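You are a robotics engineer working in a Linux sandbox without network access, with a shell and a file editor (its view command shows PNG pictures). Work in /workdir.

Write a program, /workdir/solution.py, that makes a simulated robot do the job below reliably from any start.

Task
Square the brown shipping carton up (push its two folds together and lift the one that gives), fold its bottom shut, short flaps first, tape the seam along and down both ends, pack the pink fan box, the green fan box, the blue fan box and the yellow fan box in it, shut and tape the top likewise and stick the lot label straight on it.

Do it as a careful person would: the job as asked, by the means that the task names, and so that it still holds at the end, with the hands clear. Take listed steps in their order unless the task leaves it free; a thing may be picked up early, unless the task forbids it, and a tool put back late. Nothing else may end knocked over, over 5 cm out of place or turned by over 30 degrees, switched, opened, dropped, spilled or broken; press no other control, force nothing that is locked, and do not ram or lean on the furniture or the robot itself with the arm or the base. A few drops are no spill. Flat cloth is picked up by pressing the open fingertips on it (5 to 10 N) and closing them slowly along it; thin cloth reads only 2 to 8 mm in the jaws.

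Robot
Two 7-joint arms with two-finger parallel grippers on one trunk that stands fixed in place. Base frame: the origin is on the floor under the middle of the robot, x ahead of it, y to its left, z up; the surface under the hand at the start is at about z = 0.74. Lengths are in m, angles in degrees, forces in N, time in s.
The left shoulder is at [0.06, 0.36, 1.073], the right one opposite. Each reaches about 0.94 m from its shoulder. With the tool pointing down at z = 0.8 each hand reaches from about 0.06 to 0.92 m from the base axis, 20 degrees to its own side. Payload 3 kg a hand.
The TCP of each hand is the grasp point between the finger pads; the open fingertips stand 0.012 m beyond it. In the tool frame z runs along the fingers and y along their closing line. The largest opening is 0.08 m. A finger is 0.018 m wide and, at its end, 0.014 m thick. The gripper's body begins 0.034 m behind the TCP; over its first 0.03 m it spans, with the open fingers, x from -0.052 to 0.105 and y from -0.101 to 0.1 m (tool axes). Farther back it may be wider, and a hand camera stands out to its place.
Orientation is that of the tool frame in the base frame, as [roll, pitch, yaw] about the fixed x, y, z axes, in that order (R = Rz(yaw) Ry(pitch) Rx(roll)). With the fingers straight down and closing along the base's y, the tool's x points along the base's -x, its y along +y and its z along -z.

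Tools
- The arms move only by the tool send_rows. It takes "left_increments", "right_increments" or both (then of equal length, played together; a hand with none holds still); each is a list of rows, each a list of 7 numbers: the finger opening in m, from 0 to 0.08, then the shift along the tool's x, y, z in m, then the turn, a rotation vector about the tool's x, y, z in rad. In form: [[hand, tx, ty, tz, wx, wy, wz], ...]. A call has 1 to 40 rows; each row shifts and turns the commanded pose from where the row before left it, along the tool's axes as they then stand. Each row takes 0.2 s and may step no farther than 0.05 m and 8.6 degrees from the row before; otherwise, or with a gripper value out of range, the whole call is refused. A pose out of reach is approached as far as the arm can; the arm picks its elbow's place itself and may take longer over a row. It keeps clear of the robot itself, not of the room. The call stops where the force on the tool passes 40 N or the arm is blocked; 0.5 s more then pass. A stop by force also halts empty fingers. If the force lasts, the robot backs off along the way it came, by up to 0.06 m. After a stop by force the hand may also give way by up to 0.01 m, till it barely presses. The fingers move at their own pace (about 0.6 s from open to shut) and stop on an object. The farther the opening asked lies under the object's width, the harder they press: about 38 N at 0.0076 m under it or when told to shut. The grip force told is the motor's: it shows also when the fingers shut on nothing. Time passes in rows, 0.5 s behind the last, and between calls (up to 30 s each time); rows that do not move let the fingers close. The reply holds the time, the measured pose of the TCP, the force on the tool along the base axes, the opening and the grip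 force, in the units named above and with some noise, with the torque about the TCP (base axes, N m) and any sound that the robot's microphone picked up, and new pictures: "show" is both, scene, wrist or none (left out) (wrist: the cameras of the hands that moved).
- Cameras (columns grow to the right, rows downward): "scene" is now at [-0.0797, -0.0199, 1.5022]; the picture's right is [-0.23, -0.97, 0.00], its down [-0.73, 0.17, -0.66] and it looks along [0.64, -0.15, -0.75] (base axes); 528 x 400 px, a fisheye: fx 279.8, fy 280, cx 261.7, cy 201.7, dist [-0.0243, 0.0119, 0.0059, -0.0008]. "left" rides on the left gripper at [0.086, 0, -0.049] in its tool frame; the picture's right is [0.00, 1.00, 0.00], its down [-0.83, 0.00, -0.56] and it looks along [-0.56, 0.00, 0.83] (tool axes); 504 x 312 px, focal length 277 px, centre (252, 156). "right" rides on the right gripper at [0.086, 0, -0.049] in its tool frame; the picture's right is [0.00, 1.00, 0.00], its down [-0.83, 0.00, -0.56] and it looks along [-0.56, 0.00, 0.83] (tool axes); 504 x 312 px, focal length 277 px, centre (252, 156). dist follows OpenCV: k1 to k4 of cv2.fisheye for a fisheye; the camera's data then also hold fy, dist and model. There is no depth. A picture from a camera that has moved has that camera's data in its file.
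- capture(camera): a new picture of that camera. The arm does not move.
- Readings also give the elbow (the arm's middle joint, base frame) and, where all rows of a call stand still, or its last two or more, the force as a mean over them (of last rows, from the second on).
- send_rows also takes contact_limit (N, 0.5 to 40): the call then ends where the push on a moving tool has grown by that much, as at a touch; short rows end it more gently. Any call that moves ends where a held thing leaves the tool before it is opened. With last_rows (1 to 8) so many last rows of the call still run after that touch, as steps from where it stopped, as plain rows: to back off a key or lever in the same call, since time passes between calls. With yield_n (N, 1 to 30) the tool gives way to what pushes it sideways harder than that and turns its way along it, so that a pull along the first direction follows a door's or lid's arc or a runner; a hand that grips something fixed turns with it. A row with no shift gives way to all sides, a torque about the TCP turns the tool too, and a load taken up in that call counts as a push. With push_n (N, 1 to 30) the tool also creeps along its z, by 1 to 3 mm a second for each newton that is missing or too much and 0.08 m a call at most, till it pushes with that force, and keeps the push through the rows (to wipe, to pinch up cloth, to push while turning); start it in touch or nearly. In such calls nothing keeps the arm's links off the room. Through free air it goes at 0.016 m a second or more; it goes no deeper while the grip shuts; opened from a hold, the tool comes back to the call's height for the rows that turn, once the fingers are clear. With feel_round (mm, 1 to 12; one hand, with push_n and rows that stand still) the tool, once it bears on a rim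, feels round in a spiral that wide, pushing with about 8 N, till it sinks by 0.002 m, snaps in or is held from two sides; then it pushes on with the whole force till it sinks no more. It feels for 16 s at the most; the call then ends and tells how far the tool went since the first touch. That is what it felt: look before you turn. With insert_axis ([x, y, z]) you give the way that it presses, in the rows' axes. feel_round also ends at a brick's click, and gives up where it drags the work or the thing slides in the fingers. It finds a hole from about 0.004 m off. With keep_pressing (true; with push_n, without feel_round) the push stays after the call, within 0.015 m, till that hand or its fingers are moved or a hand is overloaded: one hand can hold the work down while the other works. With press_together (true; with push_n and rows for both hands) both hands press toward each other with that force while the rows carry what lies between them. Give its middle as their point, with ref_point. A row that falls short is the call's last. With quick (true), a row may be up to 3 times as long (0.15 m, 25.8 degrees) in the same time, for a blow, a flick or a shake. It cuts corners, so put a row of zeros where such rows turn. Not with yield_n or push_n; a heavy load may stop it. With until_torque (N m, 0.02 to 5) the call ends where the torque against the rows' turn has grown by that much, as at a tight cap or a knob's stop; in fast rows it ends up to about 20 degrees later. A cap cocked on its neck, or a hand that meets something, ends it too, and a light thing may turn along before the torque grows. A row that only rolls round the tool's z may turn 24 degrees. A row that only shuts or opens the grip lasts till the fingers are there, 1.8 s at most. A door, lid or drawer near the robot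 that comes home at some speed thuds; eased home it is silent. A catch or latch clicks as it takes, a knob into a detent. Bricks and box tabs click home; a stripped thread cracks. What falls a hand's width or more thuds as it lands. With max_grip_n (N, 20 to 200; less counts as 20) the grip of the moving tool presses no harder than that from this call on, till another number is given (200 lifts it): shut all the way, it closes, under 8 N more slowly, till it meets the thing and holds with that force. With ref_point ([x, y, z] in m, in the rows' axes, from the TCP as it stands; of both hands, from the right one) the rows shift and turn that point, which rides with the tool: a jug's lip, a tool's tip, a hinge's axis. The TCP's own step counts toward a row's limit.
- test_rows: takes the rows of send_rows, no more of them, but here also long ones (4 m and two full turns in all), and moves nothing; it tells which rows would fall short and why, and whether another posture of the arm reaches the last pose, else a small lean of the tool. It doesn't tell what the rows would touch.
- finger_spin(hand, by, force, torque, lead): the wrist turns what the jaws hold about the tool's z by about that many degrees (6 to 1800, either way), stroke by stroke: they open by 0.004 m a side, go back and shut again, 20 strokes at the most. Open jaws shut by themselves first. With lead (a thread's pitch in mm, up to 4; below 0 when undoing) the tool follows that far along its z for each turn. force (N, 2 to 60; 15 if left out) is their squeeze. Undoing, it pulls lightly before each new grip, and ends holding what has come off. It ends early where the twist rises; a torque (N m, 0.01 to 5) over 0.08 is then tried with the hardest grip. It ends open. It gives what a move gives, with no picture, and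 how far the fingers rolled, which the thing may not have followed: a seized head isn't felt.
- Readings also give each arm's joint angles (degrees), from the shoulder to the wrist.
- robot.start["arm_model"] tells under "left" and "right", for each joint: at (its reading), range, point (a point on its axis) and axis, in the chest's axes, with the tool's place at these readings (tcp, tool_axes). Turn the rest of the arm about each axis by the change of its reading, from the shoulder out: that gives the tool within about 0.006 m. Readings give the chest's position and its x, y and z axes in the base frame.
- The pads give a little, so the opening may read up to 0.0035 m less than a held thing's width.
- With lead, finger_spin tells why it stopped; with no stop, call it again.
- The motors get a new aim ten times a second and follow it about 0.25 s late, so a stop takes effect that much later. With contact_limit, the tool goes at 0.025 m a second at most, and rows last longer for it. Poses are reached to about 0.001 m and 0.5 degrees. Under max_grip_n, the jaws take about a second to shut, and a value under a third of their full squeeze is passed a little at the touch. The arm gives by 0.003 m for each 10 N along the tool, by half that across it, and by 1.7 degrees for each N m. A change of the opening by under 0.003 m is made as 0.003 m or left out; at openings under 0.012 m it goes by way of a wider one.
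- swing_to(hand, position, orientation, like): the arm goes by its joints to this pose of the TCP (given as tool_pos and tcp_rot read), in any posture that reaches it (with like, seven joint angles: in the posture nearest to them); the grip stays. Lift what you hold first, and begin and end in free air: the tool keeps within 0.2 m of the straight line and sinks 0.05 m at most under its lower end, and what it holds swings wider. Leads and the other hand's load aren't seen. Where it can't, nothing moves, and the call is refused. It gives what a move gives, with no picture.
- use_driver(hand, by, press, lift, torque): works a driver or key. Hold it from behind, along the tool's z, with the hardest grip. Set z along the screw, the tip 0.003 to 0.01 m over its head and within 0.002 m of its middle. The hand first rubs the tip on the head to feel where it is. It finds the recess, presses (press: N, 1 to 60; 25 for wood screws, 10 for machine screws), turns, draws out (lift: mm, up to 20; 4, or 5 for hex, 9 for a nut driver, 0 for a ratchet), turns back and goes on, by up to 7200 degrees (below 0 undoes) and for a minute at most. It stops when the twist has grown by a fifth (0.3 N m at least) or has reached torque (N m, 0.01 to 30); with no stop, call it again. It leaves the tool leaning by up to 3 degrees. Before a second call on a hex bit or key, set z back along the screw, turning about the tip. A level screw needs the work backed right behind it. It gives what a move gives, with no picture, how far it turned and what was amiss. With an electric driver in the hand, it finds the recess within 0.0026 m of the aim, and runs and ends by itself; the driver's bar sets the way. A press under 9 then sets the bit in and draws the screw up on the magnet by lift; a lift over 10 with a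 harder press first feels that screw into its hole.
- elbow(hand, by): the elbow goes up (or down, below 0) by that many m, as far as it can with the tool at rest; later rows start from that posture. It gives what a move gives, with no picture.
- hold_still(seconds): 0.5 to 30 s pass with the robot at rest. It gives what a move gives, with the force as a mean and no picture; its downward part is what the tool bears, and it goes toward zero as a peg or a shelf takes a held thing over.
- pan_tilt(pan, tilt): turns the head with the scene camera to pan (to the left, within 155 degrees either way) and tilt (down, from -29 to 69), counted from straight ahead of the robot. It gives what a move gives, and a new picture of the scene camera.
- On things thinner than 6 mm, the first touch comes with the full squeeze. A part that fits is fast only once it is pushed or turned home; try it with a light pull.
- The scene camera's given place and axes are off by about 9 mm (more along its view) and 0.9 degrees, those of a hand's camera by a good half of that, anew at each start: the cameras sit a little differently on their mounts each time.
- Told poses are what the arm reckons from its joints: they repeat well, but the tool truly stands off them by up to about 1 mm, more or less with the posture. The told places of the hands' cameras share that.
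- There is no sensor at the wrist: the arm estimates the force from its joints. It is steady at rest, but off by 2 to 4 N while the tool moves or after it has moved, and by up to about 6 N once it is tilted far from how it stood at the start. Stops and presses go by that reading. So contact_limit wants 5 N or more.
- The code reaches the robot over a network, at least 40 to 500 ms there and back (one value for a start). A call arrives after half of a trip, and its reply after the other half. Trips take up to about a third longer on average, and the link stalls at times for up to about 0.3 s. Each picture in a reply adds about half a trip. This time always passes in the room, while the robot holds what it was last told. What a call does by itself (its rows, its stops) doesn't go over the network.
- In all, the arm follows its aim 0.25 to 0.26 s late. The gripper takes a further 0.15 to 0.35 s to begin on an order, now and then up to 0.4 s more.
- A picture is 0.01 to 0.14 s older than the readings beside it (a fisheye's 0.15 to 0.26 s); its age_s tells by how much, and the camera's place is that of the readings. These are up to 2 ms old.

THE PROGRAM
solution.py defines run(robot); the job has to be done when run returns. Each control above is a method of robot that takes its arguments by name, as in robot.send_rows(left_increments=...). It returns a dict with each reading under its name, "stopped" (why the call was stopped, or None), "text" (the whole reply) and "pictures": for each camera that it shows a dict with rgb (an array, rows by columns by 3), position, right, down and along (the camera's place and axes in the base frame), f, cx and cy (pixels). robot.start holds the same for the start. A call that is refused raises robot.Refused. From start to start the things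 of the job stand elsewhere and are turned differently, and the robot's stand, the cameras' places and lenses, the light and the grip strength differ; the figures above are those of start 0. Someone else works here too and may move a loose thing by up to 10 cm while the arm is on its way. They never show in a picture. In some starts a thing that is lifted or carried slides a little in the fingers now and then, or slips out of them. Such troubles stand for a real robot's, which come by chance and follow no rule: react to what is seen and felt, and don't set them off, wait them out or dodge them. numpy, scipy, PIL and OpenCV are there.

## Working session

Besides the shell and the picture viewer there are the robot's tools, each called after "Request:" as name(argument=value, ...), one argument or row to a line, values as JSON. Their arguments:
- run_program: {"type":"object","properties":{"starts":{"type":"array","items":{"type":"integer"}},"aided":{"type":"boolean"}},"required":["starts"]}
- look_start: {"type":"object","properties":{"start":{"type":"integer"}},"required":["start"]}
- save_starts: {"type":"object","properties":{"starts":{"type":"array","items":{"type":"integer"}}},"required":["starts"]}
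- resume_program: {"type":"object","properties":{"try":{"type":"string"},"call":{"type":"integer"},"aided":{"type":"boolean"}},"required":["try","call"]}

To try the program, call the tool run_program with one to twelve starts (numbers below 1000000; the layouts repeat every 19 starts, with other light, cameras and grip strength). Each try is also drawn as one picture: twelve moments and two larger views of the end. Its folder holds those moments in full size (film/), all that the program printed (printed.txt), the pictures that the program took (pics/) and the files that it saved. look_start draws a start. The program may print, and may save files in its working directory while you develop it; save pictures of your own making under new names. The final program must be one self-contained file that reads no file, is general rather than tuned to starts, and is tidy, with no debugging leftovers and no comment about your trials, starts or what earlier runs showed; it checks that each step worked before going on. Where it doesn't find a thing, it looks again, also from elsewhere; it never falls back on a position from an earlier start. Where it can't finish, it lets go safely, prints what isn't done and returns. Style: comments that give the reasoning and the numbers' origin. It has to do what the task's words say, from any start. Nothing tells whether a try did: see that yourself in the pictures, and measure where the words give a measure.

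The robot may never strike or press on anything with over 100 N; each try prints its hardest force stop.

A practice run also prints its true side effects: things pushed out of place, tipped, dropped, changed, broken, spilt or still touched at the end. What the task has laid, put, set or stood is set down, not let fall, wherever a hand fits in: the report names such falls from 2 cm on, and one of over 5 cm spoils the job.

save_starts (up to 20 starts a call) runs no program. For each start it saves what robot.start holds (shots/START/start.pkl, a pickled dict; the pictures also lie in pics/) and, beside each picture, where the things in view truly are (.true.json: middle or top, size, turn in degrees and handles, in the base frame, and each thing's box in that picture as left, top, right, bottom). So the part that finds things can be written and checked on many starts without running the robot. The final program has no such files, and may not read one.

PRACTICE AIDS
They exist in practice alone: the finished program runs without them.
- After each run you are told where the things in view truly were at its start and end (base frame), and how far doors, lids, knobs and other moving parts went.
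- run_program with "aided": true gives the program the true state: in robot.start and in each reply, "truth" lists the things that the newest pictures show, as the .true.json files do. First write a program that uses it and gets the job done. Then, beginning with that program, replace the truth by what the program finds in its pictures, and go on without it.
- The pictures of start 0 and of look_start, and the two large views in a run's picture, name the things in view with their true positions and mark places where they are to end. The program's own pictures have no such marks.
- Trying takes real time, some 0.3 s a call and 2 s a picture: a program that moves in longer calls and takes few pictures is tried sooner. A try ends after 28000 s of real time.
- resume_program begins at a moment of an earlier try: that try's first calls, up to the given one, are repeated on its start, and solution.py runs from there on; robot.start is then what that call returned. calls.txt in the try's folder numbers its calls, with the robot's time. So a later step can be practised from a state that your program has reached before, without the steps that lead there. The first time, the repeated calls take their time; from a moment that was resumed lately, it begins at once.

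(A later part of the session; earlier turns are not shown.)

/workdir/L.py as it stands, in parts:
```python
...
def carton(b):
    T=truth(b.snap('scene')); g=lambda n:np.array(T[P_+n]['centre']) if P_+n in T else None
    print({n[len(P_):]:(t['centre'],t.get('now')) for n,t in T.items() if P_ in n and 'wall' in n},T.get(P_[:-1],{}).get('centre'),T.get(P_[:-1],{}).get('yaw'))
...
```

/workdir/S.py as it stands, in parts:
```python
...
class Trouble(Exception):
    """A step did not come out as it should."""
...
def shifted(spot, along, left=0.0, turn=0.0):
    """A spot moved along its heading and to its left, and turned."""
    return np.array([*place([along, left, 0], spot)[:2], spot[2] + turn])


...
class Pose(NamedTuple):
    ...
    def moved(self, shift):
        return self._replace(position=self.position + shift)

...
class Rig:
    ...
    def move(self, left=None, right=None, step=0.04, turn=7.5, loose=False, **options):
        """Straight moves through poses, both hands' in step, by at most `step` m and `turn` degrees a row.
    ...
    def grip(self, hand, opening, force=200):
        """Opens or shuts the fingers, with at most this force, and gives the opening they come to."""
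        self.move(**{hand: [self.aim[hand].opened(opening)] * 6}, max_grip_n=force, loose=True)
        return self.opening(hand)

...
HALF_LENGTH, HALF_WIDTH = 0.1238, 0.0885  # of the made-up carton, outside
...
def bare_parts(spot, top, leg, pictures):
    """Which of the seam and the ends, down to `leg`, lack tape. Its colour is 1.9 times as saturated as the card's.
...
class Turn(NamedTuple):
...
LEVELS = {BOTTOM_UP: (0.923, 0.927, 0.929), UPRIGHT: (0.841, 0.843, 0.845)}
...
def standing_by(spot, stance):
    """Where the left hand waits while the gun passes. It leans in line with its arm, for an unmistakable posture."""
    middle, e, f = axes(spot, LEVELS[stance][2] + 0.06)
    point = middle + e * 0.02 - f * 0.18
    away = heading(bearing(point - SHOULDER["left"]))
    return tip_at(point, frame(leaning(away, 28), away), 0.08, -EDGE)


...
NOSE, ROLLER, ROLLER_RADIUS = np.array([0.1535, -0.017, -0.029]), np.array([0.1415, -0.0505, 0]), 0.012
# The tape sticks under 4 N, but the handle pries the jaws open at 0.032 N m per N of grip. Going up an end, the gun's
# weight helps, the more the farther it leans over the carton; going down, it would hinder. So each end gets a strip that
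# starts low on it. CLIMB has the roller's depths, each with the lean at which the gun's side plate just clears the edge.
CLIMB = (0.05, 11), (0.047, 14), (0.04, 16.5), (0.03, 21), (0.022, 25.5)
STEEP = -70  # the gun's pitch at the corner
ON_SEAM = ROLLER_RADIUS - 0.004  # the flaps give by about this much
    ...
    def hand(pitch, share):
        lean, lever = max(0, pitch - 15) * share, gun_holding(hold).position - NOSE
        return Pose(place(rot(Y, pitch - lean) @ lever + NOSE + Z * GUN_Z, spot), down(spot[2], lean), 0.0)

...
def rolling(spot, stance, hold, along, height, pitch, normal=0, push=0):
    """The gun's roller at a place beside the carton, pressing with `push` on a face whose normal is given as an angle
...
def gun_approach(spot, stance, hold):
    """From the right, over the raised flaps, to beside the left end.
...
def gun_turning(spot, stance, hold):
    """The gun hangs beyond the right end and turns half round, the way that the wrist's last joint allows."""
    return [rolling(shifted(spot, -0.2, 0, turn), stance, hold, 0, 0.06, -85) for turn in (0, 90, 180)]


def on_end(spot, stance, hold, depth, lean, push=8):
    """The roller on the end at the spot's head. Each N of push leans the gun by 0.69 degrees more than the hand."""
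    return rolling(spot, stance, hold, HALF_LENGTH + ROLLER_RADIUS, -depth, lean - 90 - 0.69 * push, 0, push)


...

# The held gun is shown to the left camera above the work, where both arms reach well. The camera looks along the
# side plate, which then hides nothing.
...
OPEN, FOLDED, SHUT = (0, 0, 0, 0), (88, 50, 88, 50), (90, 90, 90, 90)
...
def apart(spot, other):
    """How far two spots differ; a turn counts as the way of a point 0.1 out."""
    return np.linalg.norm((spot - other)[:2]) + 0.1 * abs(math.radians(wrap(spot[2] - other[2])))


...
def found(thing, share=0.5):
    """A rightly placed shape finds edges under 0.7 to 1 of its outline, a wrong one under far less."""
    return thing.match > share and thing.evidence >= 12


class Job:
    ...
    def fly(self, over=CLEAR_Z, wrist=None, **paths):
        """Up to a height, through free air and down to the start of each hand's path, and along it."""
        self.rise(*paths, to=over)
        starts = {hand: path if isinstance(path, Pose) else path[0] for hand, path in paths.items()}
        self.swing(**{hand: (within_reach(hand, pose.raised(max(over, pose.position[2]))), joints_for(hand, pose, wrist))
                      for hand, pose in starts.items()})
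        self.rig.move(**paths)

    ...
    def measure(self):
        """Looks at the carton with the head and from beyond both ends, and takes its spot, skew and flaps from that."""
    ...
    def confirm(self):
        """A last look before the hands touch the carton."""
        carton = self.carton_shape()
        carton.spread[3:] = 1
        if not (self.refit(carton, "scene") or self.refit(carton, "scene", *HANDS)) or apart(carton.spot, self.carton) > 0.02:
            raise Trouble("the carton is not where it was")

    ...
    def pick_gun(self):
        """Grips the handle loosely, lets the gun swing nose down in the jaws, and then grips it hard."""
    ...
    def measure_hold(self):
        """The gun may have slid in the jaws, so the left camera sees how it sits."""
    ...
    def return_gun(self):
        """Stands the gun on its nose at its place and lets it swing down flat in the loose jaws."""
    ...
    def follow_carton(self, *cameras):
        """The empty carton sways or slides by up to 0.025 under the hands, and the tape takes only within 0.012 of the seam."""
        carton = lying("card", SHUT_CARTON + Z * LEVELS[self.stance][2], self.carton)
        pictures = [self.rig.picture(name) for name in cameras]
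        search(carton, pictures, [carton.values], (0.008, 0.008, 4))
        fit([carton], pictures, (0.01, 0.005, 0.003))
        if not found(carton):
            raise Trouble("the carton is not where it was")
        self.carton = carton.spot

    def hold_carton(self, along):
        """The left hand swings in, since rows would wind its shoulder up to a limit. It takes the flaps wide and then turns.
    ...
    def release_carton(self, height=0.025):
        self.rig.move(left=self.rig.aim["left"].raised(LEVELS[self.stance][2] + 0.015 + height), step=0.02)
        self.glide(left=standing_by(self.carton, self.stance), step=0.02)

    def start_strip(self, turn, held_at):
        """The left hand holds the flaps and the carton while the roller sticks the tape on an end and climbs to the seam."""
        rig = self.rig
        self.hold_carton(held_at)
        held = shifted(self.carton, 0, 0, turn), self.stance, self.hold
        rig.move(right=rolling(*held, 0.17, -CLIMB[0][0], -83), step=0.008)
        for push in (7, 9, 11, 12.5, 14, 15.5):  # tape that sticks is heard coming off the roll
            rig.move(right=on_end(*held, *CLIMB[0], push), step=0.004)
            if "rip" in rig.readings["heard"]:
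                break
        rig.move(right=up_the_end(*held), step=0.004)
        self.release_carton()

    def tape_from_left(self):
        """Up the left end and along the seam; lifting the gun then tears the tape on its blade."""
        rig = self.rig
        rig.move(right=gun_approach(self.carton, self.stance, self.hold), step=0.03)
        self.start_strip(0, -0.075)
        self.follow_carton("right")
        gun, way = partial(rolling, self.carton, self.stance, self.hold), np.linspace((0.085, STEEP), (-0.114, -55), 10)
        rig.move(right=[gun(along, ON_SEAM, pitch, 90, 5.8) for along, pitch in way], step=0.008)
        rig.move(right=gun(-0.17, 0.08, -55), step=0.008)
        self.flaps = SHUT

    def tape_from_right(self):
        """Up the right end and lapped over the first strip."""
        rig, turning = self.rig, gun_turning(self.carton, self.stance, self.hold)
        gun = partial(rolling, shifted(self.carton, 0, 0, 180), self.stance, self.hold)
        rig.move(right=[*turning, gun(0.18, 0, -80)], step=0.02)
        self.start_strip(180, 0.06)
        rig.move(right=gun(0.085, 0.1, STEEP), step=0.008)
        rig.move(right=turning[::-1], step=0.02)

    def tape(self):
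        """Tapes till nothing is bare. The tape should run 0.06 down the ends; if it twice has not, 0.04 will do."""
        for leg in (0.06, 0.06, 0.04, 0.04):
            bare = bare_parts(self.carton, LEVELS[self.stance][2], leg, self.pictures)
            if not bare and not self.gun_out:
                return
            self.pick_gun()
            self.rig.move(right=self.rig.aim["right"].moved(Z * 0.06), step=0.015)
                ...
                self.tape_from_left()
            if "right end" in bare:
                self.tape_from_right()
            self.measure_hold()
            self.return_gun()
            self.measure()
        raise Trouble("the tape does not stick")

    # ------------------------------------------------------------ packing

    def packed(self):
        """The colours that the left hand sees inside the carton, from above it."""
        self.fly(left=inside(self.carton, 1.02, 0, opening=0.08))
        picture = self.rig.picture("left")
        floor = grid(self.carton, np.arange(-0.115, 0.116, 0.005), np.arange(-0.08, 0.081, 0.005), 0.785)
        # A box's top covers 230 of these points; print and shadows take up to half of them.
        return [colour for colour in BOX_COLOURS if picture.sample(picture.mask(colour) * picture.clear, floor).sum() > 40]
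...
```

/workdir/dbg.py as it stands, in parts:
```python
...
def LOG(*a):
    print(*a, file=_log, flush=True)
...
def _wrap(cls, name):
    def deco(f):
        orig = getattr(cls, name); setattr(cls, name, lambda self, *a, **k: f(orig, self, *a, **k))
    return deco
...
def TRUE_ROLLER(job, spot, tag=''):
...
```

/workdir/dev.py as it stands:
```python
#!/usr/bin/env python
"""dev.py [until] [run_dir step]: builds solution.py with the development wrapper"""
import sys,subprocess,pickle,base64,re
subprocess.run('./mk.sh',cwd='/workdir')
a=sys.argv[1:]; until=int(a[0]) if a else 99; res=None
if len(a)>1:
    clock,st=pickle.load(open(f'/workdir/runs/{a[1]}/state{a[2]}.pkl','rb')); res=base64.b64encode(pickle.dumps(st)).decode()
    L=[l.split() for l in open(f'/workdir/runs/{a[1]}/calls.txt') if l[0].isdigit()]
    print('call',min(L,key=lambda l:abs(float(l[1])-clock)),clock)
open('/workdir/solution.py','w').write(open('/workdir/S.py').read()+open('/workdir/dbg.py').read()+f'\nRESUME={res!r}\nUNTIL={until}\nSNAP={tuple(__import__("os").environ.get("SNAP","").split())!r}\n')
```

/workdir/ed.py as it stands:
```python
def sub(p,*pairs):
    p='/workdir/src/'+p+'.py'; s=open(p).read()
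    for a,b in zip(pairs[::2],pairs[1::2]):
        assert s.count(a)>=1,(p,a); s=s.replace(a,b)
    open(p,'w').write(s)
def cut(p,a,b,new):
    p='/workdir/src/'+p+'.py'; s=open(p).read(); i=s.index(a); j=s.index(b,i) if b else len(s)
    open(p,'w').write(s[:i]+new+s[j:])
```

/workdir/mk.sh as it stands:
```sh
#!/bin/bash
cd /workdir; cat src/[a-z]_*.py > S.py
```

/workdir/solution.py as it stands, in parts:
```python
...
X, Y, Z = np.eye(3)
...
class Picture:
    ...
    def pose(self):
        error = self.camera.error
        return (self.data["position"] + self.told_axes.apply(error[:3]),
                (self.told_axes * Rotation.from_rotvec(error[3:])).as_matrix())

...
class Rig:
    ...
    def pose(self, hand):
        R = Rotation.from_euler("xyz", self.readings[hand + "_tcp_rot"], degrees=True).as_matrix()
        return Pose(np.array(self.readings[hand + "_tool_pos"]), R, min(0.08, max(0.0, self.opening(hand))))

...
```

Request:
resume_program(
  try="085_start19",
  call=137,
  aided=true,
)

```text
start 19: the program ran to its end; ended at 439 s after 75 calls; force stops 0; side effects: pk carton back bottom is still touched; pk carton front bottom is still touched; pk gun is still touched; picture: runs/096_start19/film.png
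truly, at the start (base frame, m): brown shipping carton middle [0.519, -0.296, 0.742], turned -88.0 degrees; pink fan box middle [0.613, -0.118, 0.759], turned -167.0 degrees; brown shipping carton inside top [0.474, -0.298, 0.828], turned -88.0 degrees; green fan box middle [0.51, -0.023, 0.759], turned 9.0 degrees; blue fan box middle [0.646, 0.09, 0.759], turned 178.0 degrees; yellow fan box middle [0.855, 0.087, 0.759], turned -49.0 degrees; lot label middle [0.762, -0.162, 0.815], turned -75.0 degrees; brown shipping carton back wall middle [0.526, -0.466, 0.752], turned to 178.0 degrees (shut 90.0, open 0.0); brown shipping carton back top flap middle [0.62, -0.462, 0.752], turned to 0.0 degrees (shut 90.0, open 0.0); brown shipping carton front top flap middle [0.612, -0.292, 0.742], turned to 0.0 degrees (shut 90.0, open 0.0); brown shipping carton left top flap middle [0.607, -0.257, 0.749], turned to 0.0 degrees (shut 90.0, open 0.0); brown shipping carton left wall middle [0.517, -0.261, 0.749], turned to 2.0 degrees (shut 90.0, open 0.0); brown shipping carton back bottom flap middle [0.432, -0.47, 0.752], turned to 0.0 degrees (shut 90.0, open 0.0); brown shipping carton front bottom flap middle [0.425, -0.3, 0.742], turned to 0.0 degrees (shut 90.0, open 0.0); brown shipping carton left bottom flap middle [0.427, -0.265, 0.749], turned to 0.0 degrees (shut 90.0, open 0.0); label feeder middle [0.787, -0.156, 0.777], turned -75.0 degrees
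truly, at the end (base frame, m): brown shipping carton middle [0.436, -0.163, 0.875], turned -111.0 degrees; pink fan box middle [0.599, 0.199, 0.759], turned -180.0 degrees; brown shipping carton inside top [0.516, -0.194, 0.92], turned -111.0 degrees; green fan box middle [0.479, 0.052, 0.759], turned 90.0 degrees; blue fan box middle [0.646, 0.09, 0.759], turned 178.0 degrees; yellow fan box middle [0.855, 0.087, 0.759], turned -49.0 degrees; lot label middle [0.762, -0.162, 0.815], turned -75.0 degrees; brown shipping carton right bottom flap middle [0.488, -0.269, 0.921], turned to 92.2 degrees (shut 90.0, open 0.0); brown shipping carton back bottom flap middle [0.556, -0.212, 0.926], turned to 90.4 degrees (shut 90.0, open 0.0); brown shipping carton right wall middle [0.472, -0.309, 0.876], turned to 89.3 degrees (shut 90.0, open 0.0); brown shipping carton front bottom flap middle [0.476, -0.179, 0.926], turned to 90.1 degrees (shut 90.0, open 0.0); brown shipping carton back wall middle [0.597, -0.228, 0.876], turned to 90.7 degrees (shut 90.0, open 0.0); red tape gun middle [0.574, -0.052, 1.033], turned 68.0 degrees; brown shipping carton left bottom flap middle [0.544, -0.122, 0.921], turned to 92.1 degrees (shut 90.0, open 0.0); brown shipping carton front top flap middle [0.446, -0.167, 0.782], turned to 12.6 degrees (shut 90.0, open 0.0); brown shipping carton left wall middle [0.561, -0.082, 0.876], turned to 89.3 degrees (shut 90.0, open 0.0)
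truly, parts that move: brown shipping carton back wall turns from 90 (shut) to 0 (open) degrees: 178 at the start, 90.7 to 178 on the way, 90.7 at the end; brown shipping carton back top flap turns from 90 (shut) to 0 (open) degrees: 0 at the start, 0 to 0 on the way, 0 at the end; brown shipping carton front top flap turns from 90 (shut) to 0 (open) degrees: 0 at the start, 0 to 13 on the way, 12.6 at the end; brown shipping carton left top flap turns from 90 (shut) to 0 (open) degrees: 0 at the start, 0 to 0 on the way, 0 at the end; brown shipping carton left wall turns from 90 (shut) to 0 (open) degrees: 2 at the start, 2 to 89.3 on the way, 89.3 at the end; brown shipping carton back bottom flap turns from 90 (shut) to 0 (open) degrees: 0 at the start, 0 to 90.4 on the way, 90.4 at the end; brown shipping carton front bottom flap turns from 90 (shut) to 0 (open) degrees: 0 at the start, 0 to 90.2 on the way, 90.1 at the end; brown shipping carton left bottom flap turns from 90 (shut) to 0 (open) degrees: 0 at the start, 0 to 92.3 on the way, 92.1 at the end
```

```bash
cd /workdir; sed -n '/FIT gun \[.p002/,$p' runs/096*/log.txt | sed 's/ J\[[^]]*\]//g' | grep -v "hold_\|swing\|fly" | cut -c1-150 | head -70
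```

```text
FIT gun ['p002_r', 'p003_s'] [ 0.7407 -0.7123  8.1098] m0.89 n116 | true [0.74, -0.712, 0.769] 7.0 0 
  334.4 send_ exp>pick_gun:1824 R [ 0.619 -0.747  0.768] F[ 0 -1  1] o0.050   
  336.8 send_ exp>pick_gun:1825 R [ 0.619 -0.746  0.768] F[0 0 1] o0.022  G21 
  341.3 send_ exp>pick_gun:1827 R [ 0.693 -0.737  0.933] F[0 0 1] o0.000   STOP stopped in row 20 (right hand): the held thing left the tool; the comm
  343.7 send_ exp>pick_gun:1831 R [ 0.693 -0.737  0.932] F[1 0 1] o0.050  G0 
  345.4 send_ rise>glide:1378 R [ 0.693 -0.736  1.1  ] F[-1  0  1] o0.050   
  351.6 send_ pick_gun>sight_gun:1805 R [ 0.618 -0.747  0.92 ] F[-1  1  2] o0.050   
FIT gun ['p004_r', 'p005_s'] [ 0.7446 -0.744  10.3656] m0.89 n226 | true [0.743, -0.743, 0.769] 10.0 0 
  353.8 send_ rise>glide:1378 R [ 0.62  -0.747  1.1  ] F[0 0 0] o0.050   
  359.9 send_ pick_gun>sight_gun:1805 R [ 0.625 -0.783  0.922] F[-1  1  0] o0.050   
FIT gun ['p006_r', 'p007_s'] [ 0.7443 -0.744  10.5178] m0.91 n232 | true [0.743, -0.743, 0.769] 10.0 0 
  363.2 send_ pick_gun>sight_gun:1805 R [ 0.624 -0.784  0.816] F[0 1 0] o0.050   
FIT gun ['p008_r', 'p009_s'] [ 0.7435 -0.7442 10.7979] m0.85 n117 | true [0.743, -0.743, 0.769] 10.0 0 
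  366.5 send_ exp>pick_gun:1824 R [ 0.625 -0.785  0.77 ] F[0 0 3] o0.050   
  368.7 send_ exp>pick_gun:1825 R [ 0.624 -0.784  0.77 ] F[1 1 3] o0.022  G22 
  376.0 send_ exp>pick_gun:1827 R [ 0.788 -0.753  0.997] F[-1  0 -1] o0.022   
  377.8 send_ exp>pick_gun:1828 R [ 0.788 -0.753  0.997] F[ 0  0 -2] o0.022  G22 
  379.6 send_ run>exp:2220 R [ 0.788 -0.753  0.997] F[ 0  0 -3] o0.022  G22 
  380.7 send_ run>exp:2223 R [ 0.788 -0.753  0.998] F[-3  1  4] o0.022   
  381.7 send_ run>exp:2223 R [ 0.79  -0.753  0.998] F[-5  2  8] o0.022   
  382.7 send_ run>exp:2223 R [ 0.79  -0.753  0.998] F[-7  2 13] o0.022   
  383.7 send_ run>exp:2223 R [ 0.792 -0.753  0.996] F[-8  2 16] o0.022   
  384.8 send_ run>exp:2223 R [ 0.794 -0.753  0.995] F[-8  3 17] o0.022   
  386.6 send_ run>exp:2225 R [ 0.794 -0.753  0.995] F[-8  3 17] o0.022  G22 
  388.4 send_ run>exp:2226 R [ 0.787 -0.753  1.058] F[-1  1 -4] o0.022   
  393.6 send_ exp>measure_hold:1837 R [ 0.302 -0.533  1.206] F[ 1  2 -2] o0.022   
  398.3 send_ exp>measure_hold:1840 L [ 0.398 -0.167  1.347] F[ 1  0 -2] o0.080 R [ 0.359 -0.385  1.276] F[-1  1 -4] o0.022   
  401.3 send_ exp>measure_hold:1842 L [ 0.603 -0.022  1.146] F[-1 -1 -1] o0.080 R [ 0.302 -0.534  1.206] F[ 0  1 -3] o0.022   
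FIT gun ['p010_l'] [91.0462 -0.1256  0.0039] m0.70 n83 | true [0.343, -0.301, 1.183] 100.0 95 TRUEHOLD 91.6 -0.1255 0.0028
  412.4 send_ run>exp:2228 R [ 0.621 -0.082  1.192] F[-1  0 -4] o0.022   
FIT card ['p011_l', 'p012_r'] [ 0.5155 -0.1959 68.58  ] m0.84 n59 | true [0.436, -0.163, 0.874] -111.0 89 bbf=90.4 bw=90.8 fbf=90.2 ftf=13.0 lbf=92.1 
     CARTON  along 0.0016 across 0.0008 z 0.874 yaw 0.4 tilt 89 bbf=90.4 fbf=90.2 ftf=13.0
  423.3 send_ run>exp:2230 R [ 0.58  -0.038  1.147] F[ 0  1 -2] o0.022   
     ROLLER free along 0.1690 h -0.0516 across -0.0010 lean 7.1 side -0 [0.436, -0.163, 0.874] -111.0 89
TRY 2
  428.5 send_ run>exp:2232 R [ 0.558 -0.095  1.15 ] F[ 1  3 -4] o0.022   
    0.022 [0.48, -0.12, -0.1] [1.5, 2.9, -3.4] [1.7, -2.7, 12.7]
     ROLLER  along 0.1366 h -0.0472 across 0.0005 lean 12.8 side 0 [0.436, -0.163, 0.874] -111.0 89
TRY 5
  430.7 send_ run>exp:2232 R [ 0.558 -0.095  1.151] F[ 2  4 -3] o0.022   
    0.0224 [0.55, -0.21, -0.08] [1.8, 3.3, -3.1] [1.7, -3.1, 12.5]
     ROLLER  along 0.1365 h -0.0472 across 0.0032 lean 13.0 side 1 [0.436, -0.163, 0.875] -111.0 89
TRY 8
  433.0 send_ run>exp:2232 R [ 0.559 -0.094  1.152] F[ 1  4 -3] o0.023   
    0.0232 [0.5, -0.11, -0.1] [1.3, 3.8, -3.0] [1.7, -3.3, 12.4]
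     ROLLER  along 0.1354 h -0.0471 across 0.0017 lean 12.5 side 0 [0.436, -0.163, 0.875] -111.0 89
TRY 12
  435.2 send_ run>exp:2232 R [ 0.558 -0.093  1.152] F[ 1  4 -3] o0.024   
    0.024 [0.5, -0.2, -0.18] [0.7, 4.1, -3.1] [1.4, -3.6, 12.2]
     ROLLER  along 0.1369 h -0.0462 across 0.0014 lean 12.8 side 0 [0.436, -0.163, 0.875] -111.0 89
TRY 16
  437.5 send_ run>exp:2232 R [ 0.56  -0.092  1.155] F[ 1  5 -3] o0.025 rip  
    0.0248 [0.45, -0.31, -0.14] [0.8, 4.5, -3.3] [1.9, -3.5, 12.3]
     ROLLER  along 0.1367 h -0.0451 across 0.0023 lean 12.5 side 0 [0.436, -0.163, 0.875] -111.0 89
```

```bash
cd /workdir; cat > e2.py <<'E'
from ed import *
cut('e_poses','# The tape sticks under 4 N','STEEP = -70','''# The tape sticks under 4 N, but the handle pries the jaws open at 0.032 N m per N of grip. Going up an end, the gun's
# weight helps, the more the farther it leans over the carton; going down, it would hinder. So each end gets a strip that
# starts low on it. CLIMB has the roller's depths, each with the lean at which the gun's side plate still clears the edge.
CLIMB = (0.046, 12.5), (0.028, 19), (0.011, 22)
''')
cut('e_poses','def on_end(','# The held gun is shown','''def on_end(spot, stance, hold, depth, lean, push):
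    """The roller on the end at the spot's head. Each N of push leans the gun by 0.69 degrees more than the hand."""
    return rolling(spot, stance, hold, HALF_LENGTH + ROLLER_RADIUS, -depth, lean - 90 - 0.69 * push, 0, push)


def over_the_corner(spot, stance, hold):
    """The push is eased and the roller lifted on to the seam, since jaws that are pried open would leave it behind the edge."""
    gun = partial(rolling, spot, stance, hold)
    return [on_end(spot, stance, hold, *CLIMB[-1], 0), gun(0.136, 0.012, STEEP), gun(0.128, 0.02, STEEP), gun(0.114, 0.02, STEEP),
            gun(0.108, ON_SEAM, STEEP, 90, 5.8), gun(0.085, ON_SEAM, STEEP, 90, 5.8)]


''')
sub('g_job','''        if not found(carton):
            raise Trouble("the carton is not where it was")
        self.carton = carton.spot
''','''        if not found(carton) or apart(carton.spot, self.carton) > 0.045:
            raise Trouble("the carton is not where it was")
        self.carton = carton.spot
''')
cut('g_job','    def start_strip(','    # ------------------------------------------------------------ packing','''    def start_strip(self, turn, held_at):
        """The left hand holds the flaps and the carton while the roller sticks the tape on an end and climbs to the seam.

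        Tape that sticks is heard coming off the roll. Jaws that are pried open bind more the farther they are pried, so
        a weak grip only needs a longer push; but the force is gone as soon as the push is eased.
        """
        rig = self.rig
        self.hold_carton(held_at)
        held = shifted(self.carton, 0, 0, turn), self.stance, self.hold
        rig.move(right=rolling(*held, 0.17, -0.05, -83), step=0.008)
        push, most = np.interp(rig.readings["right_finger_force"], (22, 40), (13, 6)) + np.array([0, 12])
        for depth, lean in CLIMB:
            for push in np.arange(min(push + 1.5, most), most + 0.1, 2.5):
                rig.move(right=on_end(*held, depth, lean, push), step=0.004)
                if "rip" in rig.readings["heard"]:
                    break
        rig.move(right=over_the_corner(*held), step=0.004, turn=3)
        if "rip" not in rig.readings["heard"] and min(self.flaps[1::2]) < 80:
            raise Trouble("the tape does not stick")
        self.release_carton()

    def tape_from_left(self):
        """Up the left end and along the seam; lifting the gun then tears the tape on its blade."""
        rig = self.rig
        rig.move(right=gun_approach(self.carton, self.stance, self.hold), step=0.03)
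        self.start_strip(0, -0.075)
        self.follow_carton("right")
        gun, way = partial(rolling, self.carton, self.stance, self.hold), np.linspace((0.085, STEEP), (-0.118, -55), 10)
        rig.move(right=[gun(along, ON_SEAM, pitch, 90, 5.8) for along, pitch in way], step=0.008)
        rig.move(right=gun(-0.17, 0.08, -55), step=0.008)
        self.flaps = SHUT

    def tape_from_right(self):
        """Up the right end and lapped over the first strip."""
        rig, turning = self.rig, gun_turning(self.carton, self.stance, self.hold)
        gun = partial(rolling, shifted(self.carton, 0, 0, 180), self.stance, self.hold)
        rig.move(right=[*turning, gun(0.18, 0, -80)], step=0.02)
        self.start_strip(180, 0.06)
        rig.move(right=gun(0.085, 0.1, STEEP), step=0.008)
        rig.move(right=turning[::-1], step=0.02)

    def tape(self):
        """Tapes till nothing is bare. The tape should run 0.06 down the ends; if it thrice has not, 0.04 will do."""
        for leg in (0.06, 0.06, 0.06, 0.04, 0.04, 0.04):
            bare = bare_parts(self.carton, LEVELS[self.stance][2], leg, self.pictures)
            if not bare and not self.gun_out:
                return
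            self.pick_gun()
            self.rig.move(right=self.rig.aim["right"].moved(Z * 0.06), step=0.015)
            self.measure_hold()
            for strip, needed in ((self.tape_from_left, bare - {"right end"}), (self.tape_from_right, "right end" in bare)):
                if not needed:
                    continue
                if self.hold[1] < -0.139 or not 75 < self.hold[0] < 95:  # the handle, which ends at -0.152, has worked loose
                    break
                self.confirm()
                self.fly(left=standing_by(self.carton, self.stance))
                strip()
                self.measure_hold()
            self.return_gun()
            self.measure()
        raise Trouble("the tape does not stick")

''')
E
python e2.py; ./mk.sh; ./dev.py 6 085_start19 5
```

```text
call ['137', '319.7', 's', 'send_rows'] 319.7
```

Request:
resume_program(
  try="085_start19",
  call=137,
  aided=true,
)

```text
start 19: the program ran to its end; ended at 701 s after 181 calls; force stops 0; side effects: none; picture: runs/097_start19/film.png
truly, at the start (base frame, m): brown shipping carton middle [0.519, -0.296, 0.742], turned -88.0 degrees; pink fan box middle [0.613, -0.118, 0.759], turned -167.0 degrees; brown shipping carton inside top [0.474, -0.298, 0.828], turned -88.0 degrees; green fan box middle [0.51, -0.023, 0.759], turned 9.0 degrees; blue fan box middle [0.646, 0.09, 0.759], turned 178.0 degrees; yellow fan box middle [0.855, 0.087, 0.759], turned -49.0 degrees; lot label middle [0.762, -0.162, 0.815], turned -75.0 degrees; brown shipping carton back wall middle [0.526, -0.466, 0.752], turned to 178.0 degrees (shut 90.0, open 0.0); brown shipping carton back top flap middle [0.62, -0.462, 0.752], turned to 0.0 degrees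 (shut 90.0, open 0.0); brown shipping carton front top flap middle [0.612, -0.292, 0.742], turned to 0.0 degrees (shut 90.0, open 0.0); brown shipping carton left top flap middle [0.607, -0.257, 0.749], turned to 0.0 degrees (shut 90.0, open 0.0); brown shipping carton left wall middle [0.517, -0.261, 0.749], turned to 2.0 degrees (shut 90.0, open 0.0); brown shipping carton back bottom flap middle [0.432, -0.47, 0.752], turned to 0.0 degrees (shut 90.0, open 0.0); brown shipping carton front bottom flap middle [0.425, -0.3, 0.742], turned to 0.0 degrees (shut 90.0, open 0.0); brown shipping carton left bottom flap middle [0.427, -0.265, 0.749], turned to 0.0 degrees (shut 90.0, open 0.0); label feeder middle [0.787, -0.156, 0.777], turned -75.0 degrees
truly, at the end (base frame, m): brown shipping carton middle [0.4, -0.246, 0.876], turned -99.0 degrees; pink fan box middle [0.599, 0.199, 0.759], turned -180.0 degrees; brown shipping carton inside top [0.486, -0.259, 0.921], turned -99.0 degrees; green fan box middle [0.479, 0.052, 0.759], turned 90.0 degrees; blue fan box middle [0.646, 0.09, 0.759], turned 178.0 degrees; yellow fan box middle [0.855, 0.087, 0.759], turned -49.0 degrees; lot label middle [0.762, -0.162, 0.815], turned -75.0 degrees; brown shipping carton left bottom flap middle [0.498, -0.182, 0.921], turned to 92.7 degrees (shut 90.0, open 0.0); brown shipping carton back bottom flap middle [0.529, -0.267, 0.927], turned to 90.4 degrees (shut 90.0, open 0.0); brown shipping carton front bottom flap middle [0.443, -0.252, 0.927], turned to 90.4 degrees (shut 90.0, open 0.0); brown shipping carton right bottom flap middle [0.474, -0.337, 0.921], turned to 92.8 degrees (shut 90.0, open 0.0); brown shipping carton left wall middle [0.505, -0.139, 0.876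], turned to 89.6 degrees (shut 90.0, open 0.0); brown shipping carton right wall middle [0.467, -0.38, 0.876], turned to 89.6 degrees (shut 90.0, open 0.0); brown shipping carton back wall middle [0.572, -0.273, 0.876], turned to 90.4 degrees (shut 90.0, open 0.0); brown shipping carton left top flap middle [0.505, -0.139, 0.786], turned to -0.0 degrees (shut 90.0, open 0.0); brown shipping carton right top flap middle [0.468, -0.379, 0.786], turned to 1.3 degrees (shut 90.0, open 0.0)
truly, parts that move: brown shipping carton back wall turns from 90 (shut) to 0 (open) degrees: 178 at the start, 90.4 to 178 on the way, 90.4 at the end; brown shipping carton back top flap turns from 90 (shut) to 0 (open) degrees: 0 at the start, -0.4 to 0 on the way, -0.4 at the end; brown shipping carton front top flap turns from 90 (shut) to 0 (open) degrees: 0 at the start, 0 to 10.2 on the way, 1 at the end; brown shipping carton left top flap turns from 90 (shut) to 0 (open) degrees: 0 at the start, 0 to 0 on the way, -0 at the end; brown shipping carton left wall turns from 90 (shut) to 0 (open) degrees: 2 at the start, 2 to 89.6 on the way, 89.6 at the end; brown shipping carton back bottom flap turns from 90 (shut) to 0 (open) degrees: 0 at the start, 0 to 90.5 on the way, 90.4 at the end; brown shipping carton front bottom flap turns from 90 (shut) to 0 (open) degrees: 0 at the start, 0 to 90.5 on the way, 90.4 at the end; brown shipping carton left bottom flap turns from 90 (shut) to 0 (open) degrees: 0 at the start, 0 to 94.7 on the way, 92.7 at the end
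Trying again because the carton is not where it was.
all steps done 700.8
```

```bash
cd /workdir; cat runs/097*/log.txt | sed 's/ J\[[^]]*\]//g' | grep "start_strip\|tape_from\|FIT\|LETGO\|STOP\|withdraw" | grep -v "fly:" | cut -c1-170 | head -80
```

```text
FIT gun ['p000_r', 'p001_s'] [ 0.7416 -0.7131  7.4586] m0.92 n230 | true [0.74, -0.712, 0.769] 7.0 0 
FIT gun ['p002_r', 'p003_s'] [ 0.7408 -0.7127  8.0002] m0.89 n118 | true [0.74, -0.712, 0.769] 7.0 0 
FIT gun ['p004_l'] [89.1778 -0.1297  0.0023] m0.66 n80 | true [0.353, -0.296, 1.18] 98.0 94 TRUEHOLD 89.0 -0.1295 0.0019
FIT card ['p005_s'] [ 0.5393 -0.2018 69.0218 -0.0244 86.9941 47.8524 90.     49.7926] m0.88 n217 | true [0.454, -0.17, 0.876] -111.0 90 bbf=47.7 bw=90.9 fbf=46.3 ftf=0.8 
  371.7 send_ tape>tape_from_left:1919 R [ 0.625 -0.082  1.195] F[-1  1 -3] o0.022   
  379.2 send_ start_strip>hold_carton:1888 L [ 0.509 -0.27   0.944] F[ 1 -3 14] o0.079   
FIT card ['p006_l', 'p007_r'] [ 0.5193 -0.1976 69.0189] m0.83 n60 | true [0.439, -0.165, 0.875] -111.0 90 bbf=90.4 bw=91.0 fbf=90.4 ftf=10.2 lbf=92.2 ltf=0.0 lw=89.0 rbf=
  382.3 send_ tape_from_left>start_strip:1904 R [ 0.587 -0.039  1.15 ] F[ 0  0 -2] o0.022   
  386.0 send_ tape_from_left>start_strip:1908 R [ 0.567 -0.093  1.156] F[ 2  4 -5] o0.024   
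  386.8 send_ tape_from_left>start_strip:1908 R [ 0.568 -0.092  1.159] F[ 1  5 -4] o0.025   
  387.6 send_ tape_from_left>start_strip:1908 R [ 0.568 -0.092  1.159] F[ 1  4 -5] o0.026   
  388.4 send_ tape_from_left>start_strip:1908 R [ 0.568 -0.09   1.161] F[ 0  4 -4] o0.026   
  389.3 send_ tape_from_left>start_strip:1908 R [ 0.568 -0.09   1.163] F[ 1  2 -3] o0.027   
  391.9 send_ tape_from_left>start_strip:1908 R [ 0.557 -0.12   1.178] F[ 2  4 -4] o0.027 rip  
  393.7 send_ tape_from_left>start_strip:1908 R [ 0.552 -0.133  1.192] F[ 2  6 -3] o0.027 rip  
  400.6 send_ tape_from_left>start_strip:1911 R [ 0.534 -0.178  1.197] F[ 2  4 -1] o0.024 rip  
  401.6 send_ start_strip>release_carton:1892 L [ 0.509 -0.268  0.97 ] F[-2 -2 -2] o0.080 snap  
FIT card ['p008_r'] [ 0.4849 -0.2751 79.544 ] m0.73 n32 | true [0.396, -0.28, 0.876] -101.0 90 bbf=90.4 bw=90.5 fbf=90.0 ftf=1.1 lbf=91.8 ltf=0.0 lw=89.5 rbf=91.9 rw=89.5
LETGO <run_path>.Trouble: the carton is not where it was ['tape:1952', 'tape_from_left:1921', 'follow_carton:1878']
  408.3 send_ withdraw_gun>release_carton:1892 L [ 0.352 -0.104  1.024] F[ 0  2 -1] o0.080   
  416.4 send_ withdraw_gun>return_gun:1852 R [ 0.813 -0.72   1.049] F[-1  0 -2] o0.022   
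  418.9 send_ withdraw_gun>return_gun:1854 R [ 0.814 -0.721  1.021] F[-2  1  5] o0.022   
  420.7 send_ withdraw_gun>return_gun:1855 R [ 0.814 -0.721  1.021] F[-2  0  5] o0.022  G22 
  428.1 send_ withdraw_gun>return_gun:1856 R [ 0.615 -0.747  0.774] F[-2 -4  5] o0.022   
  431.2 send_ withdraw_gun>return_gun:1857 R [ 0.615 -0.747  0.775] F[0 0 1] o0.050  G0 
FIT card ['p009_s', 'p010_l', 'p011_r'] [  0.4807  -0.2946  79.5803   2.1587  92.0747  94.0034  88.2063 104.4337] m0.86 n575 | true [0.396, -0.28, 0.876] -101.0 90 bbf=90
FIT gun ['p012_r', 'p013_s'] [ 0.7687 -0.7142  6.2483] m0.92 n217 | true [0.767, -0.713, 0.769] 6.0 0 
FIT gun ['p014_r', 'p015_s'] [ 0.7688 -0.7145  6.2819] m0.89 n228 | true [0.767, -0.713, 0.769] 6.0 0 
FIT gun ['p016_r', 'p017_s'] [ 0.7678 -0.7141  6.6101] m0.87 n115 | true [0.767, -0.713, 0.769] 6.0 0 
  480.4 send_ tape>pick_gun:1826 R [ 0.671 -0.743  0.862] F[0 0 2] o0.000   STOP stopped in row 11 (right hand): the held thing left the tool; the commanded pose is now t
FIT gun ['p018_r', 'p019_s'] [ 0.7742 -0.7248  8.5727] m0.91 n232 | true [0.772, -0.724, 0.769] 8.0 0 
FIT gun ['p020_r', 'p021_s'] [ 0.7741 -0.7249  8.7311] m0.91 n225 | true [0.772, -0.724, 0.769] 8.0 0 
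FIT gun ['p022_r', 'p023_s'] [ 0.7734 -0.7248  9.0079] m0.89 n116 | true [0.772, -0.724, 0.769] 8.0 0 
FIT gun ['p024_l'] [91.4153 -0.1303  0.0031] m0.74 n85 | true [0.343, -0.298, 1.18] 102.0 95 TRUEHOLD 91.7 -0.1307 0.0021
FIT card ['p025_s'] [ 0.4797 -0.2938 79.824   2.4918 90.     89.9598 88.232  90.406 ] m0.97 n307 | true [0.396, -0.28, 0.876] -101.0 90 bbf=90.4 btf=-0.4 bw=90.5 fbf=90.0
  543.1 send_ tape>tape_from_left:1919 R [ 0.543 -0.167  1.198] F[ 0  0 -2] o0.022   
  550.9 send_ start_strip>hold_carton:1888 L [ 0.466 -0.371  0.944] F[ 2 -4 13] o0.079   
FIT card ['p026_l', 'p027_r'] [ 0.4773 -0.2963 78.9004] m0.83 n68 | true [0.392, -0.28, 0.876] -101.0 90 bbf=90.4 btf=-0.4 bw=90.5 fbf=90.1 ftf=2.8 lbf=91.8 ltf=-0.0 lw=8
  553.7 send_ tape_from_left>start_strip:1904 R [ 0.512 -0.13   1.153] F[ 0  0 -2] o0.022   
  557.4 send_ tape_from_left>start_strip:1908 R [ 0.501 -0.187  1.159] F[ 0  3 -3] o0.024   
  558.2 send_ tape_from_left>start_strip:1908 R [ 0.502 -0.187  1.161] F[ 1  3 -4] o0.025   
  559.0 send_ tape_from_left>start_strip:1908 R [ 0.501 -0.186  1.162] F[ 1  3 -4] o0.026   
  559.8 send_ tape_from_left>start_strip:1908 R [ 0.501 -0.185  1.164] F[ 0  3 -4] o0.026   
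  560.6 send_ tape_from_left>start_strip:1908 R [ 0.501 -0.184  1.165] F[ 0  4 -4] o0.027 rip  
  563.2 send_ tape_from_left>start_strip:1908 R [ 0.495 -0.216  1.18 ] F[ 0  4 -4] o0.027 rip  
  565.3 send_ tape_from_left>start_strip:1908 R [ 0.492 -0.231  1.195] F[ 0  5 -2] o0.027 rip  
  572.1 send_ tape_from_left>start_strip:1911 R [ 0.483 -0.278  1.2  ] F[0 4 2] o0.024 rip  
  573.1 send_ start_strip>release_carton:1892 L [ 0.467 -0.368  0.969] F[ 0  0 -1] o0.080   
FIT card ['p028_r'] [ 0.4811 -0.2928 79.5466] m0.72 n44 | true [0.395, -0.28, 0.876] -101.0 90 bbf=90.4 btf=-0.4 bw=90.4 fbf=90.5 ftf=1.4 lbf=93.9 ltf=-0.0 lw=89.6 rbf=93
  584.2 send_ tape>tape_from_left:1923 R [ 0.438 -0.544  1.17 ] F[0 1 2] o0.024 rip, rip, rip, rip, rip  
  587.2 send_ tape>tape_from_left:1924 R [ 0.43  -0.589  1.249] F[ 0  1 -5] o0.022 snap  
FIT gun ['p029_l'] [90.4862 -0.1385  0.0026] m0.62 n75 | true [0.344, -0.296, 1.172] 100.0 95 TRUEHOLD 90.6 -0.1384 0.0022
FIT card ['p030_s'] [ 0.4801 -0.2934 79.6604  2.4854 90.     89.9606 89.606  90.3754] m0.97 n304 | true [0.396, -0.28, 0.876] -101.0 90 bbf=90.4 btf=-0.4 bw=90.4 fbf=90.4
  616.8 send_ tape>tape_from_right:1931 R [ 0.449 -0.456  1.209] F[-1  1 -3] o0.022   
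  624.3 send_ start_strip>hold_carton:1888 L [ 0.491 -0.235  0.944] F[ 1  1 16] o0.080   
FIT card ['p031_l', 'p032_r'] [ 0.4793 -0.2977 78.9342] m0.83 n55 | true [0.396, -0.28, 0.876] -101.0 90 bbf=90.4 btf=-0.4 bw=90.4 fbf=90.4 ftf=1.2 lbf=92.7 ltf=-0.0 lw=8
  626.8 send_ tape_from_right>start_strip:1904 R [ 0.444 -0.465  1.16 ] F[ 1  0 -4] o0.022   
  630.5 send_ tape_from_right>start_strip:1908 R [ 0.454 -0.409  1.166] F[-1 -4 -2] o0.024   
  631.3 send_ tape_from_right>start_strip:1908 R [ 0.455 -0.41   1.168] F[-1 -4 -3] o0.025   
  632.1 send_ tape_from_right>start_strip:1908 R [ 0.455 -0.41   1.169] F[ 0 -3 -4] o0.025   
  633.0 send_ tape_from_right>start_strip:1908 R [ 0.454 -0.411  1.171] F[-1 -2 -4] o0.026 rip  
  635.6 send_ tape_from_right>start_strip:1908 R [ 0.461 -0.38   1.186] F[-1 -3 -5] o0.026 rip  
  637.4 send_ tape_from_right>start_strip:1908 R [ 0.464 -0.365  1.202] F[-2 -4 -5] o0.027 rip  
  644.2 send_ tape_from_right>start_strip:1911 R [ 0.474 -0.317  1.207] F[ 0 -4 -1] o0.024 rip  
  645.4 send_ start_strip>release_carton:1892 L [ 0.491 -0.234  0.97 ] F[ 2  0 -2] o0.080   
  651.2 send_ tape>tape_from_right:1933 R [ 0.475 -0.315  1.302] F[ 0  1 -4] o0.022   
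  658.7 send_ tape>tape_from_right:1934 R [ 0.45  -0.484  1.268] F[-1  0 -3] o0.022 snap  
FIT gun ['p033_l'] [90.1625 -0.1458  0.0039] m0.80 n101 | true [0.344, -0.291, 1.164] 99.0 94 TRUEHOLD 90.8 -0.1476 0.0026
FIT card ['p034_s', 'p035_l', 'p036_r'] [  0.4856  -0.2585  81.5644   2.7243  90.2667 102.2584  90.7646  96.7474] m0.82 n687 | true [0.4, -0.246, 0.876] -99.0 90 bbf=90.4
```

```bash
cd /workdir; cat > e3.py <<'E'
from ed import *
cut('e_poses','def over_the_corner(','# The held gun is shown','''def over_the_corner(spot, stance, hold):
    """The push is eased and the roller lifted over the seam, since jaws that are pried open would leave it behind the edge."""
    gun = partial(rolling, spot, stance, hold)
    return [on_end(spot, stance, hold, *CLIMB[-1], 0), gun(0.137, 0.012, STEEP), gun(0.128, 0.026, STEEP), gun(0.11, 0.026, STEEP)]


''')
sub('g_job','''        for depth, lean in CLIMB:
            for push in np.arange(min(push + 1.5, most), most + 0.1, 2.5):
                rig.move(right=on_end(*held, depth, lean, push), step=0.004)
                if "rip" in rig.readings["heard"]:
                    break
        rig.move(right=over_the_corner(*held), step=0.004, turn=3)
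        if "rip" not in rig.readings["heard"] and min(self.flaps[1::2]) < 80:
            raise Trouble("the tape does not stick")
        self.release_carton()
''','''        for key in CLIMB:
            push = self.stick(partial(on_end, *held, *key), np.arange(min(push + 1.5, most), most + 0.1, 2.5)) or most
        rig.move(right=over_the_corner(*held), step=0.004, turn=3)

        def on_seam(slide, along=0.11, push=4):
            return rolling(*held[:2], held[2] - X[[1, 0, 2]] * slide, along, ON_SEAM, STEEP, 90, push)

        slide = self.stick(on_seam, np.arange(0.0145, -0.007, -0.003))  # prying has worked the handle out of the jaws a little
        if slide is None:
            raise Trouble("the tape does not stick")
        rig.move(right=on_seam(slide, 0.085, 5.8), step=0.004)
        self.hold = held[2] - X[[1, 0, 2]] * slide
        self.release_carton()
''')
sub('g_job','''    def start_strip(''','''    def stick(self, pose, values):
        """Moves the gun to `pose(value)` for one value after another and gives the one at which tape is heard coming off."""
        for value in values:
            self.rig.move(right=pose(value), step=0.004)
            if "rip" in self.rig.readings["heard"]:
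                return value
        return None

    def start_strip(''')
sub('g_job','(-0.118, -55), 10)','(-0.115, -55), 10)')
E
python e3.py; cat >> dbg.py <<'E'
ROLL = False
@_wrap(Job, 'stick')
def _(orig, self, pose, values):
    def logged(values):
        for v in values:
            yield v
            if ROLL: TRUE_ROLLER(self, self.carton, round(float(v), 4))
    r = orig(self, pose, logged(values))
    if ROLL: TRUE_ROLLER(self, self.carton, 'end')
    LOG('   STICK', r); return r
E
sed -i 's/^ROLL = False/ROLLS = False/; s/if ROLL:/if ROLLS:/' dbg.py; ./mk.sh; ./dev.py 6 085_start19 5; sed -i 's/^ROLLS = False/ROLLS = True/' solution.py
```

```text
call ['137', '319.7', 's', 'send_rows'] 319.7
```

Request:
resume_program(
  try="085_start19",
  call=137,
  aided=true,
)

```text
start 19: the program ran to its end; ended at 1148 s after 465 calls; force stops 0; side effects: none; picture: runs/098_start19/film.png
truly, at the start (base frame, m): brown shipping carton middle [0.519, -0.296, 0.742], turned -88.0 degrees; pink fan box middle [0.613, -0.118, 0.759], turned -167.0 degrees; brown shipping carton inside top [0.474, -0.298, 0.828], turned -88.0 degrees; green fan box middle [0.51, -0.023, 0.759], turned 9.0 degrees; blue fan box middle [0.646, 0.09, 0.759], turned 178.0 degrees; yellow fan box middle [0.855, 0.087, 0.759], turned -49.0 degrees; lot label middle [0.762, -0.162, 0.815], turned -75.0 degrees; brown shipping carton back wall middle [0.526, -0.466, 0.752], turned to 178.0 degrees (shut 90.0, open 0.0); brown shipping carton back top flap middle [0.62, -0.462, 0.752], turned to 0.0 degrees (shut 90.0, open 0.0); brown shipping carton front top flap middle [0.612, -0.292, 0.742], turned to 0.0 degrees (shut 90.0, open 0.0); brown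 shipping carton left top flap middle [0.607, -0.257, 0.749], turned to 0.0 degrees (shut 90.0, open 0.0); brown shipping carton left wall middle [0.517, -0.261, 0.749], turned to 2.0 degrees (shut 90.0, open 0.0); brown shipping carton back bottom flap middle [0.432, -0.47, 0.752], turned to 0.0 degrees (shut 90.0, open 0.0); brown shipping carton front bottom flap middle [0.425, -0.3, 0.742], turned to 0.0 degrees (shut 90.0, open 0.0); brown shipping carton left bottom flap middle [0.427, -0.265, 0.749], turned to 0.0 degrees (shut 90.0, open 0.0); label feeder middle [0.787, -0.156, 0.777], turned -75.0 degrees
truly, at the end (base frame, m): brown shipping carton middle [0.446, -0.168, 0.876], turned -111.0 degrees; pink fan box middle [0.599, 0.199, 0.759], turned -180.0 degrees; brown shipping carton inside top [0.527, -0.198, 0.921], turned -111.0 degrees; green fan box middle [0.479, 0.052, 0.759], turned 90.0 degrees; blue fan box middle [0.646, 0.09, 0.759], turned 178.0 degrees; yellow fan box middle [0.855, 0.087, 0.759], turned -49.0 degrees; lot label middle [0.762, -0.162, 0.815], turned -75.0 degrees; brown shipping carton right wall middle [0.483, -0.313, 0.876], turned to 89.3 degrees (shut 90.0, open 0.0); brown shipping carton right bottom flap middle [0.499, -0.273, 0.921], turned to 92.3 degrees (shut 90.0, open 0.0)
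truly, parts that move: brown shipping carton back wall turns from 90 (shut) to 0 (open) degrees: 178 at the start, 90.7 to 178 on the way, 90.7 at the end; brown shipping carton back top flap turns from 90 (shut) to 0 (open) degrees: 0 at the start, 0 to 0.7 on the way, 0.3 at the end; brown shipping carton front top flap turns from 90 (shut) to 0 (open) degrees: 0 at the start, 0 to 9.7 on the way, 1.9 at the end; brown shipping carton left top flap turns from 90 (shut) to 0 (open) degrees: 0 at the start, 0 to 0 on the way, 0 at the end; brown shipping carton left wall turns from 90 (shut) to 0 (open) degrees: 2 at the start, 2 to 89.3 on the way, 89.3 at the end; brown shipping carton back bottom flap turns from 90 (shut) to 0 (open) degrees: 0 at the start, 0 to 90.4 on the way, 90.4 at the end; brown shipping carton front bottom flap turns from 90 (shut) to 0 (open) degrees: 0 at the start, 0 to 90.4 on the way, 90.4 at the end; brown shipping carton left bottom flap turns from 90 (shut) to 0 (open) degrees: 0 at the start, 0 to 93.4 on the way, 93.4 at the end
Trying again because a move ended early (stopped in row 19 (right hand): the held thing left the tool; the commanded pose is now the measured one).
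Trying again because the tape gun was not found.
Trying again because the tape gun was not found.
TROUBLE in 5 tape the bottom : the tape gun was not found
```

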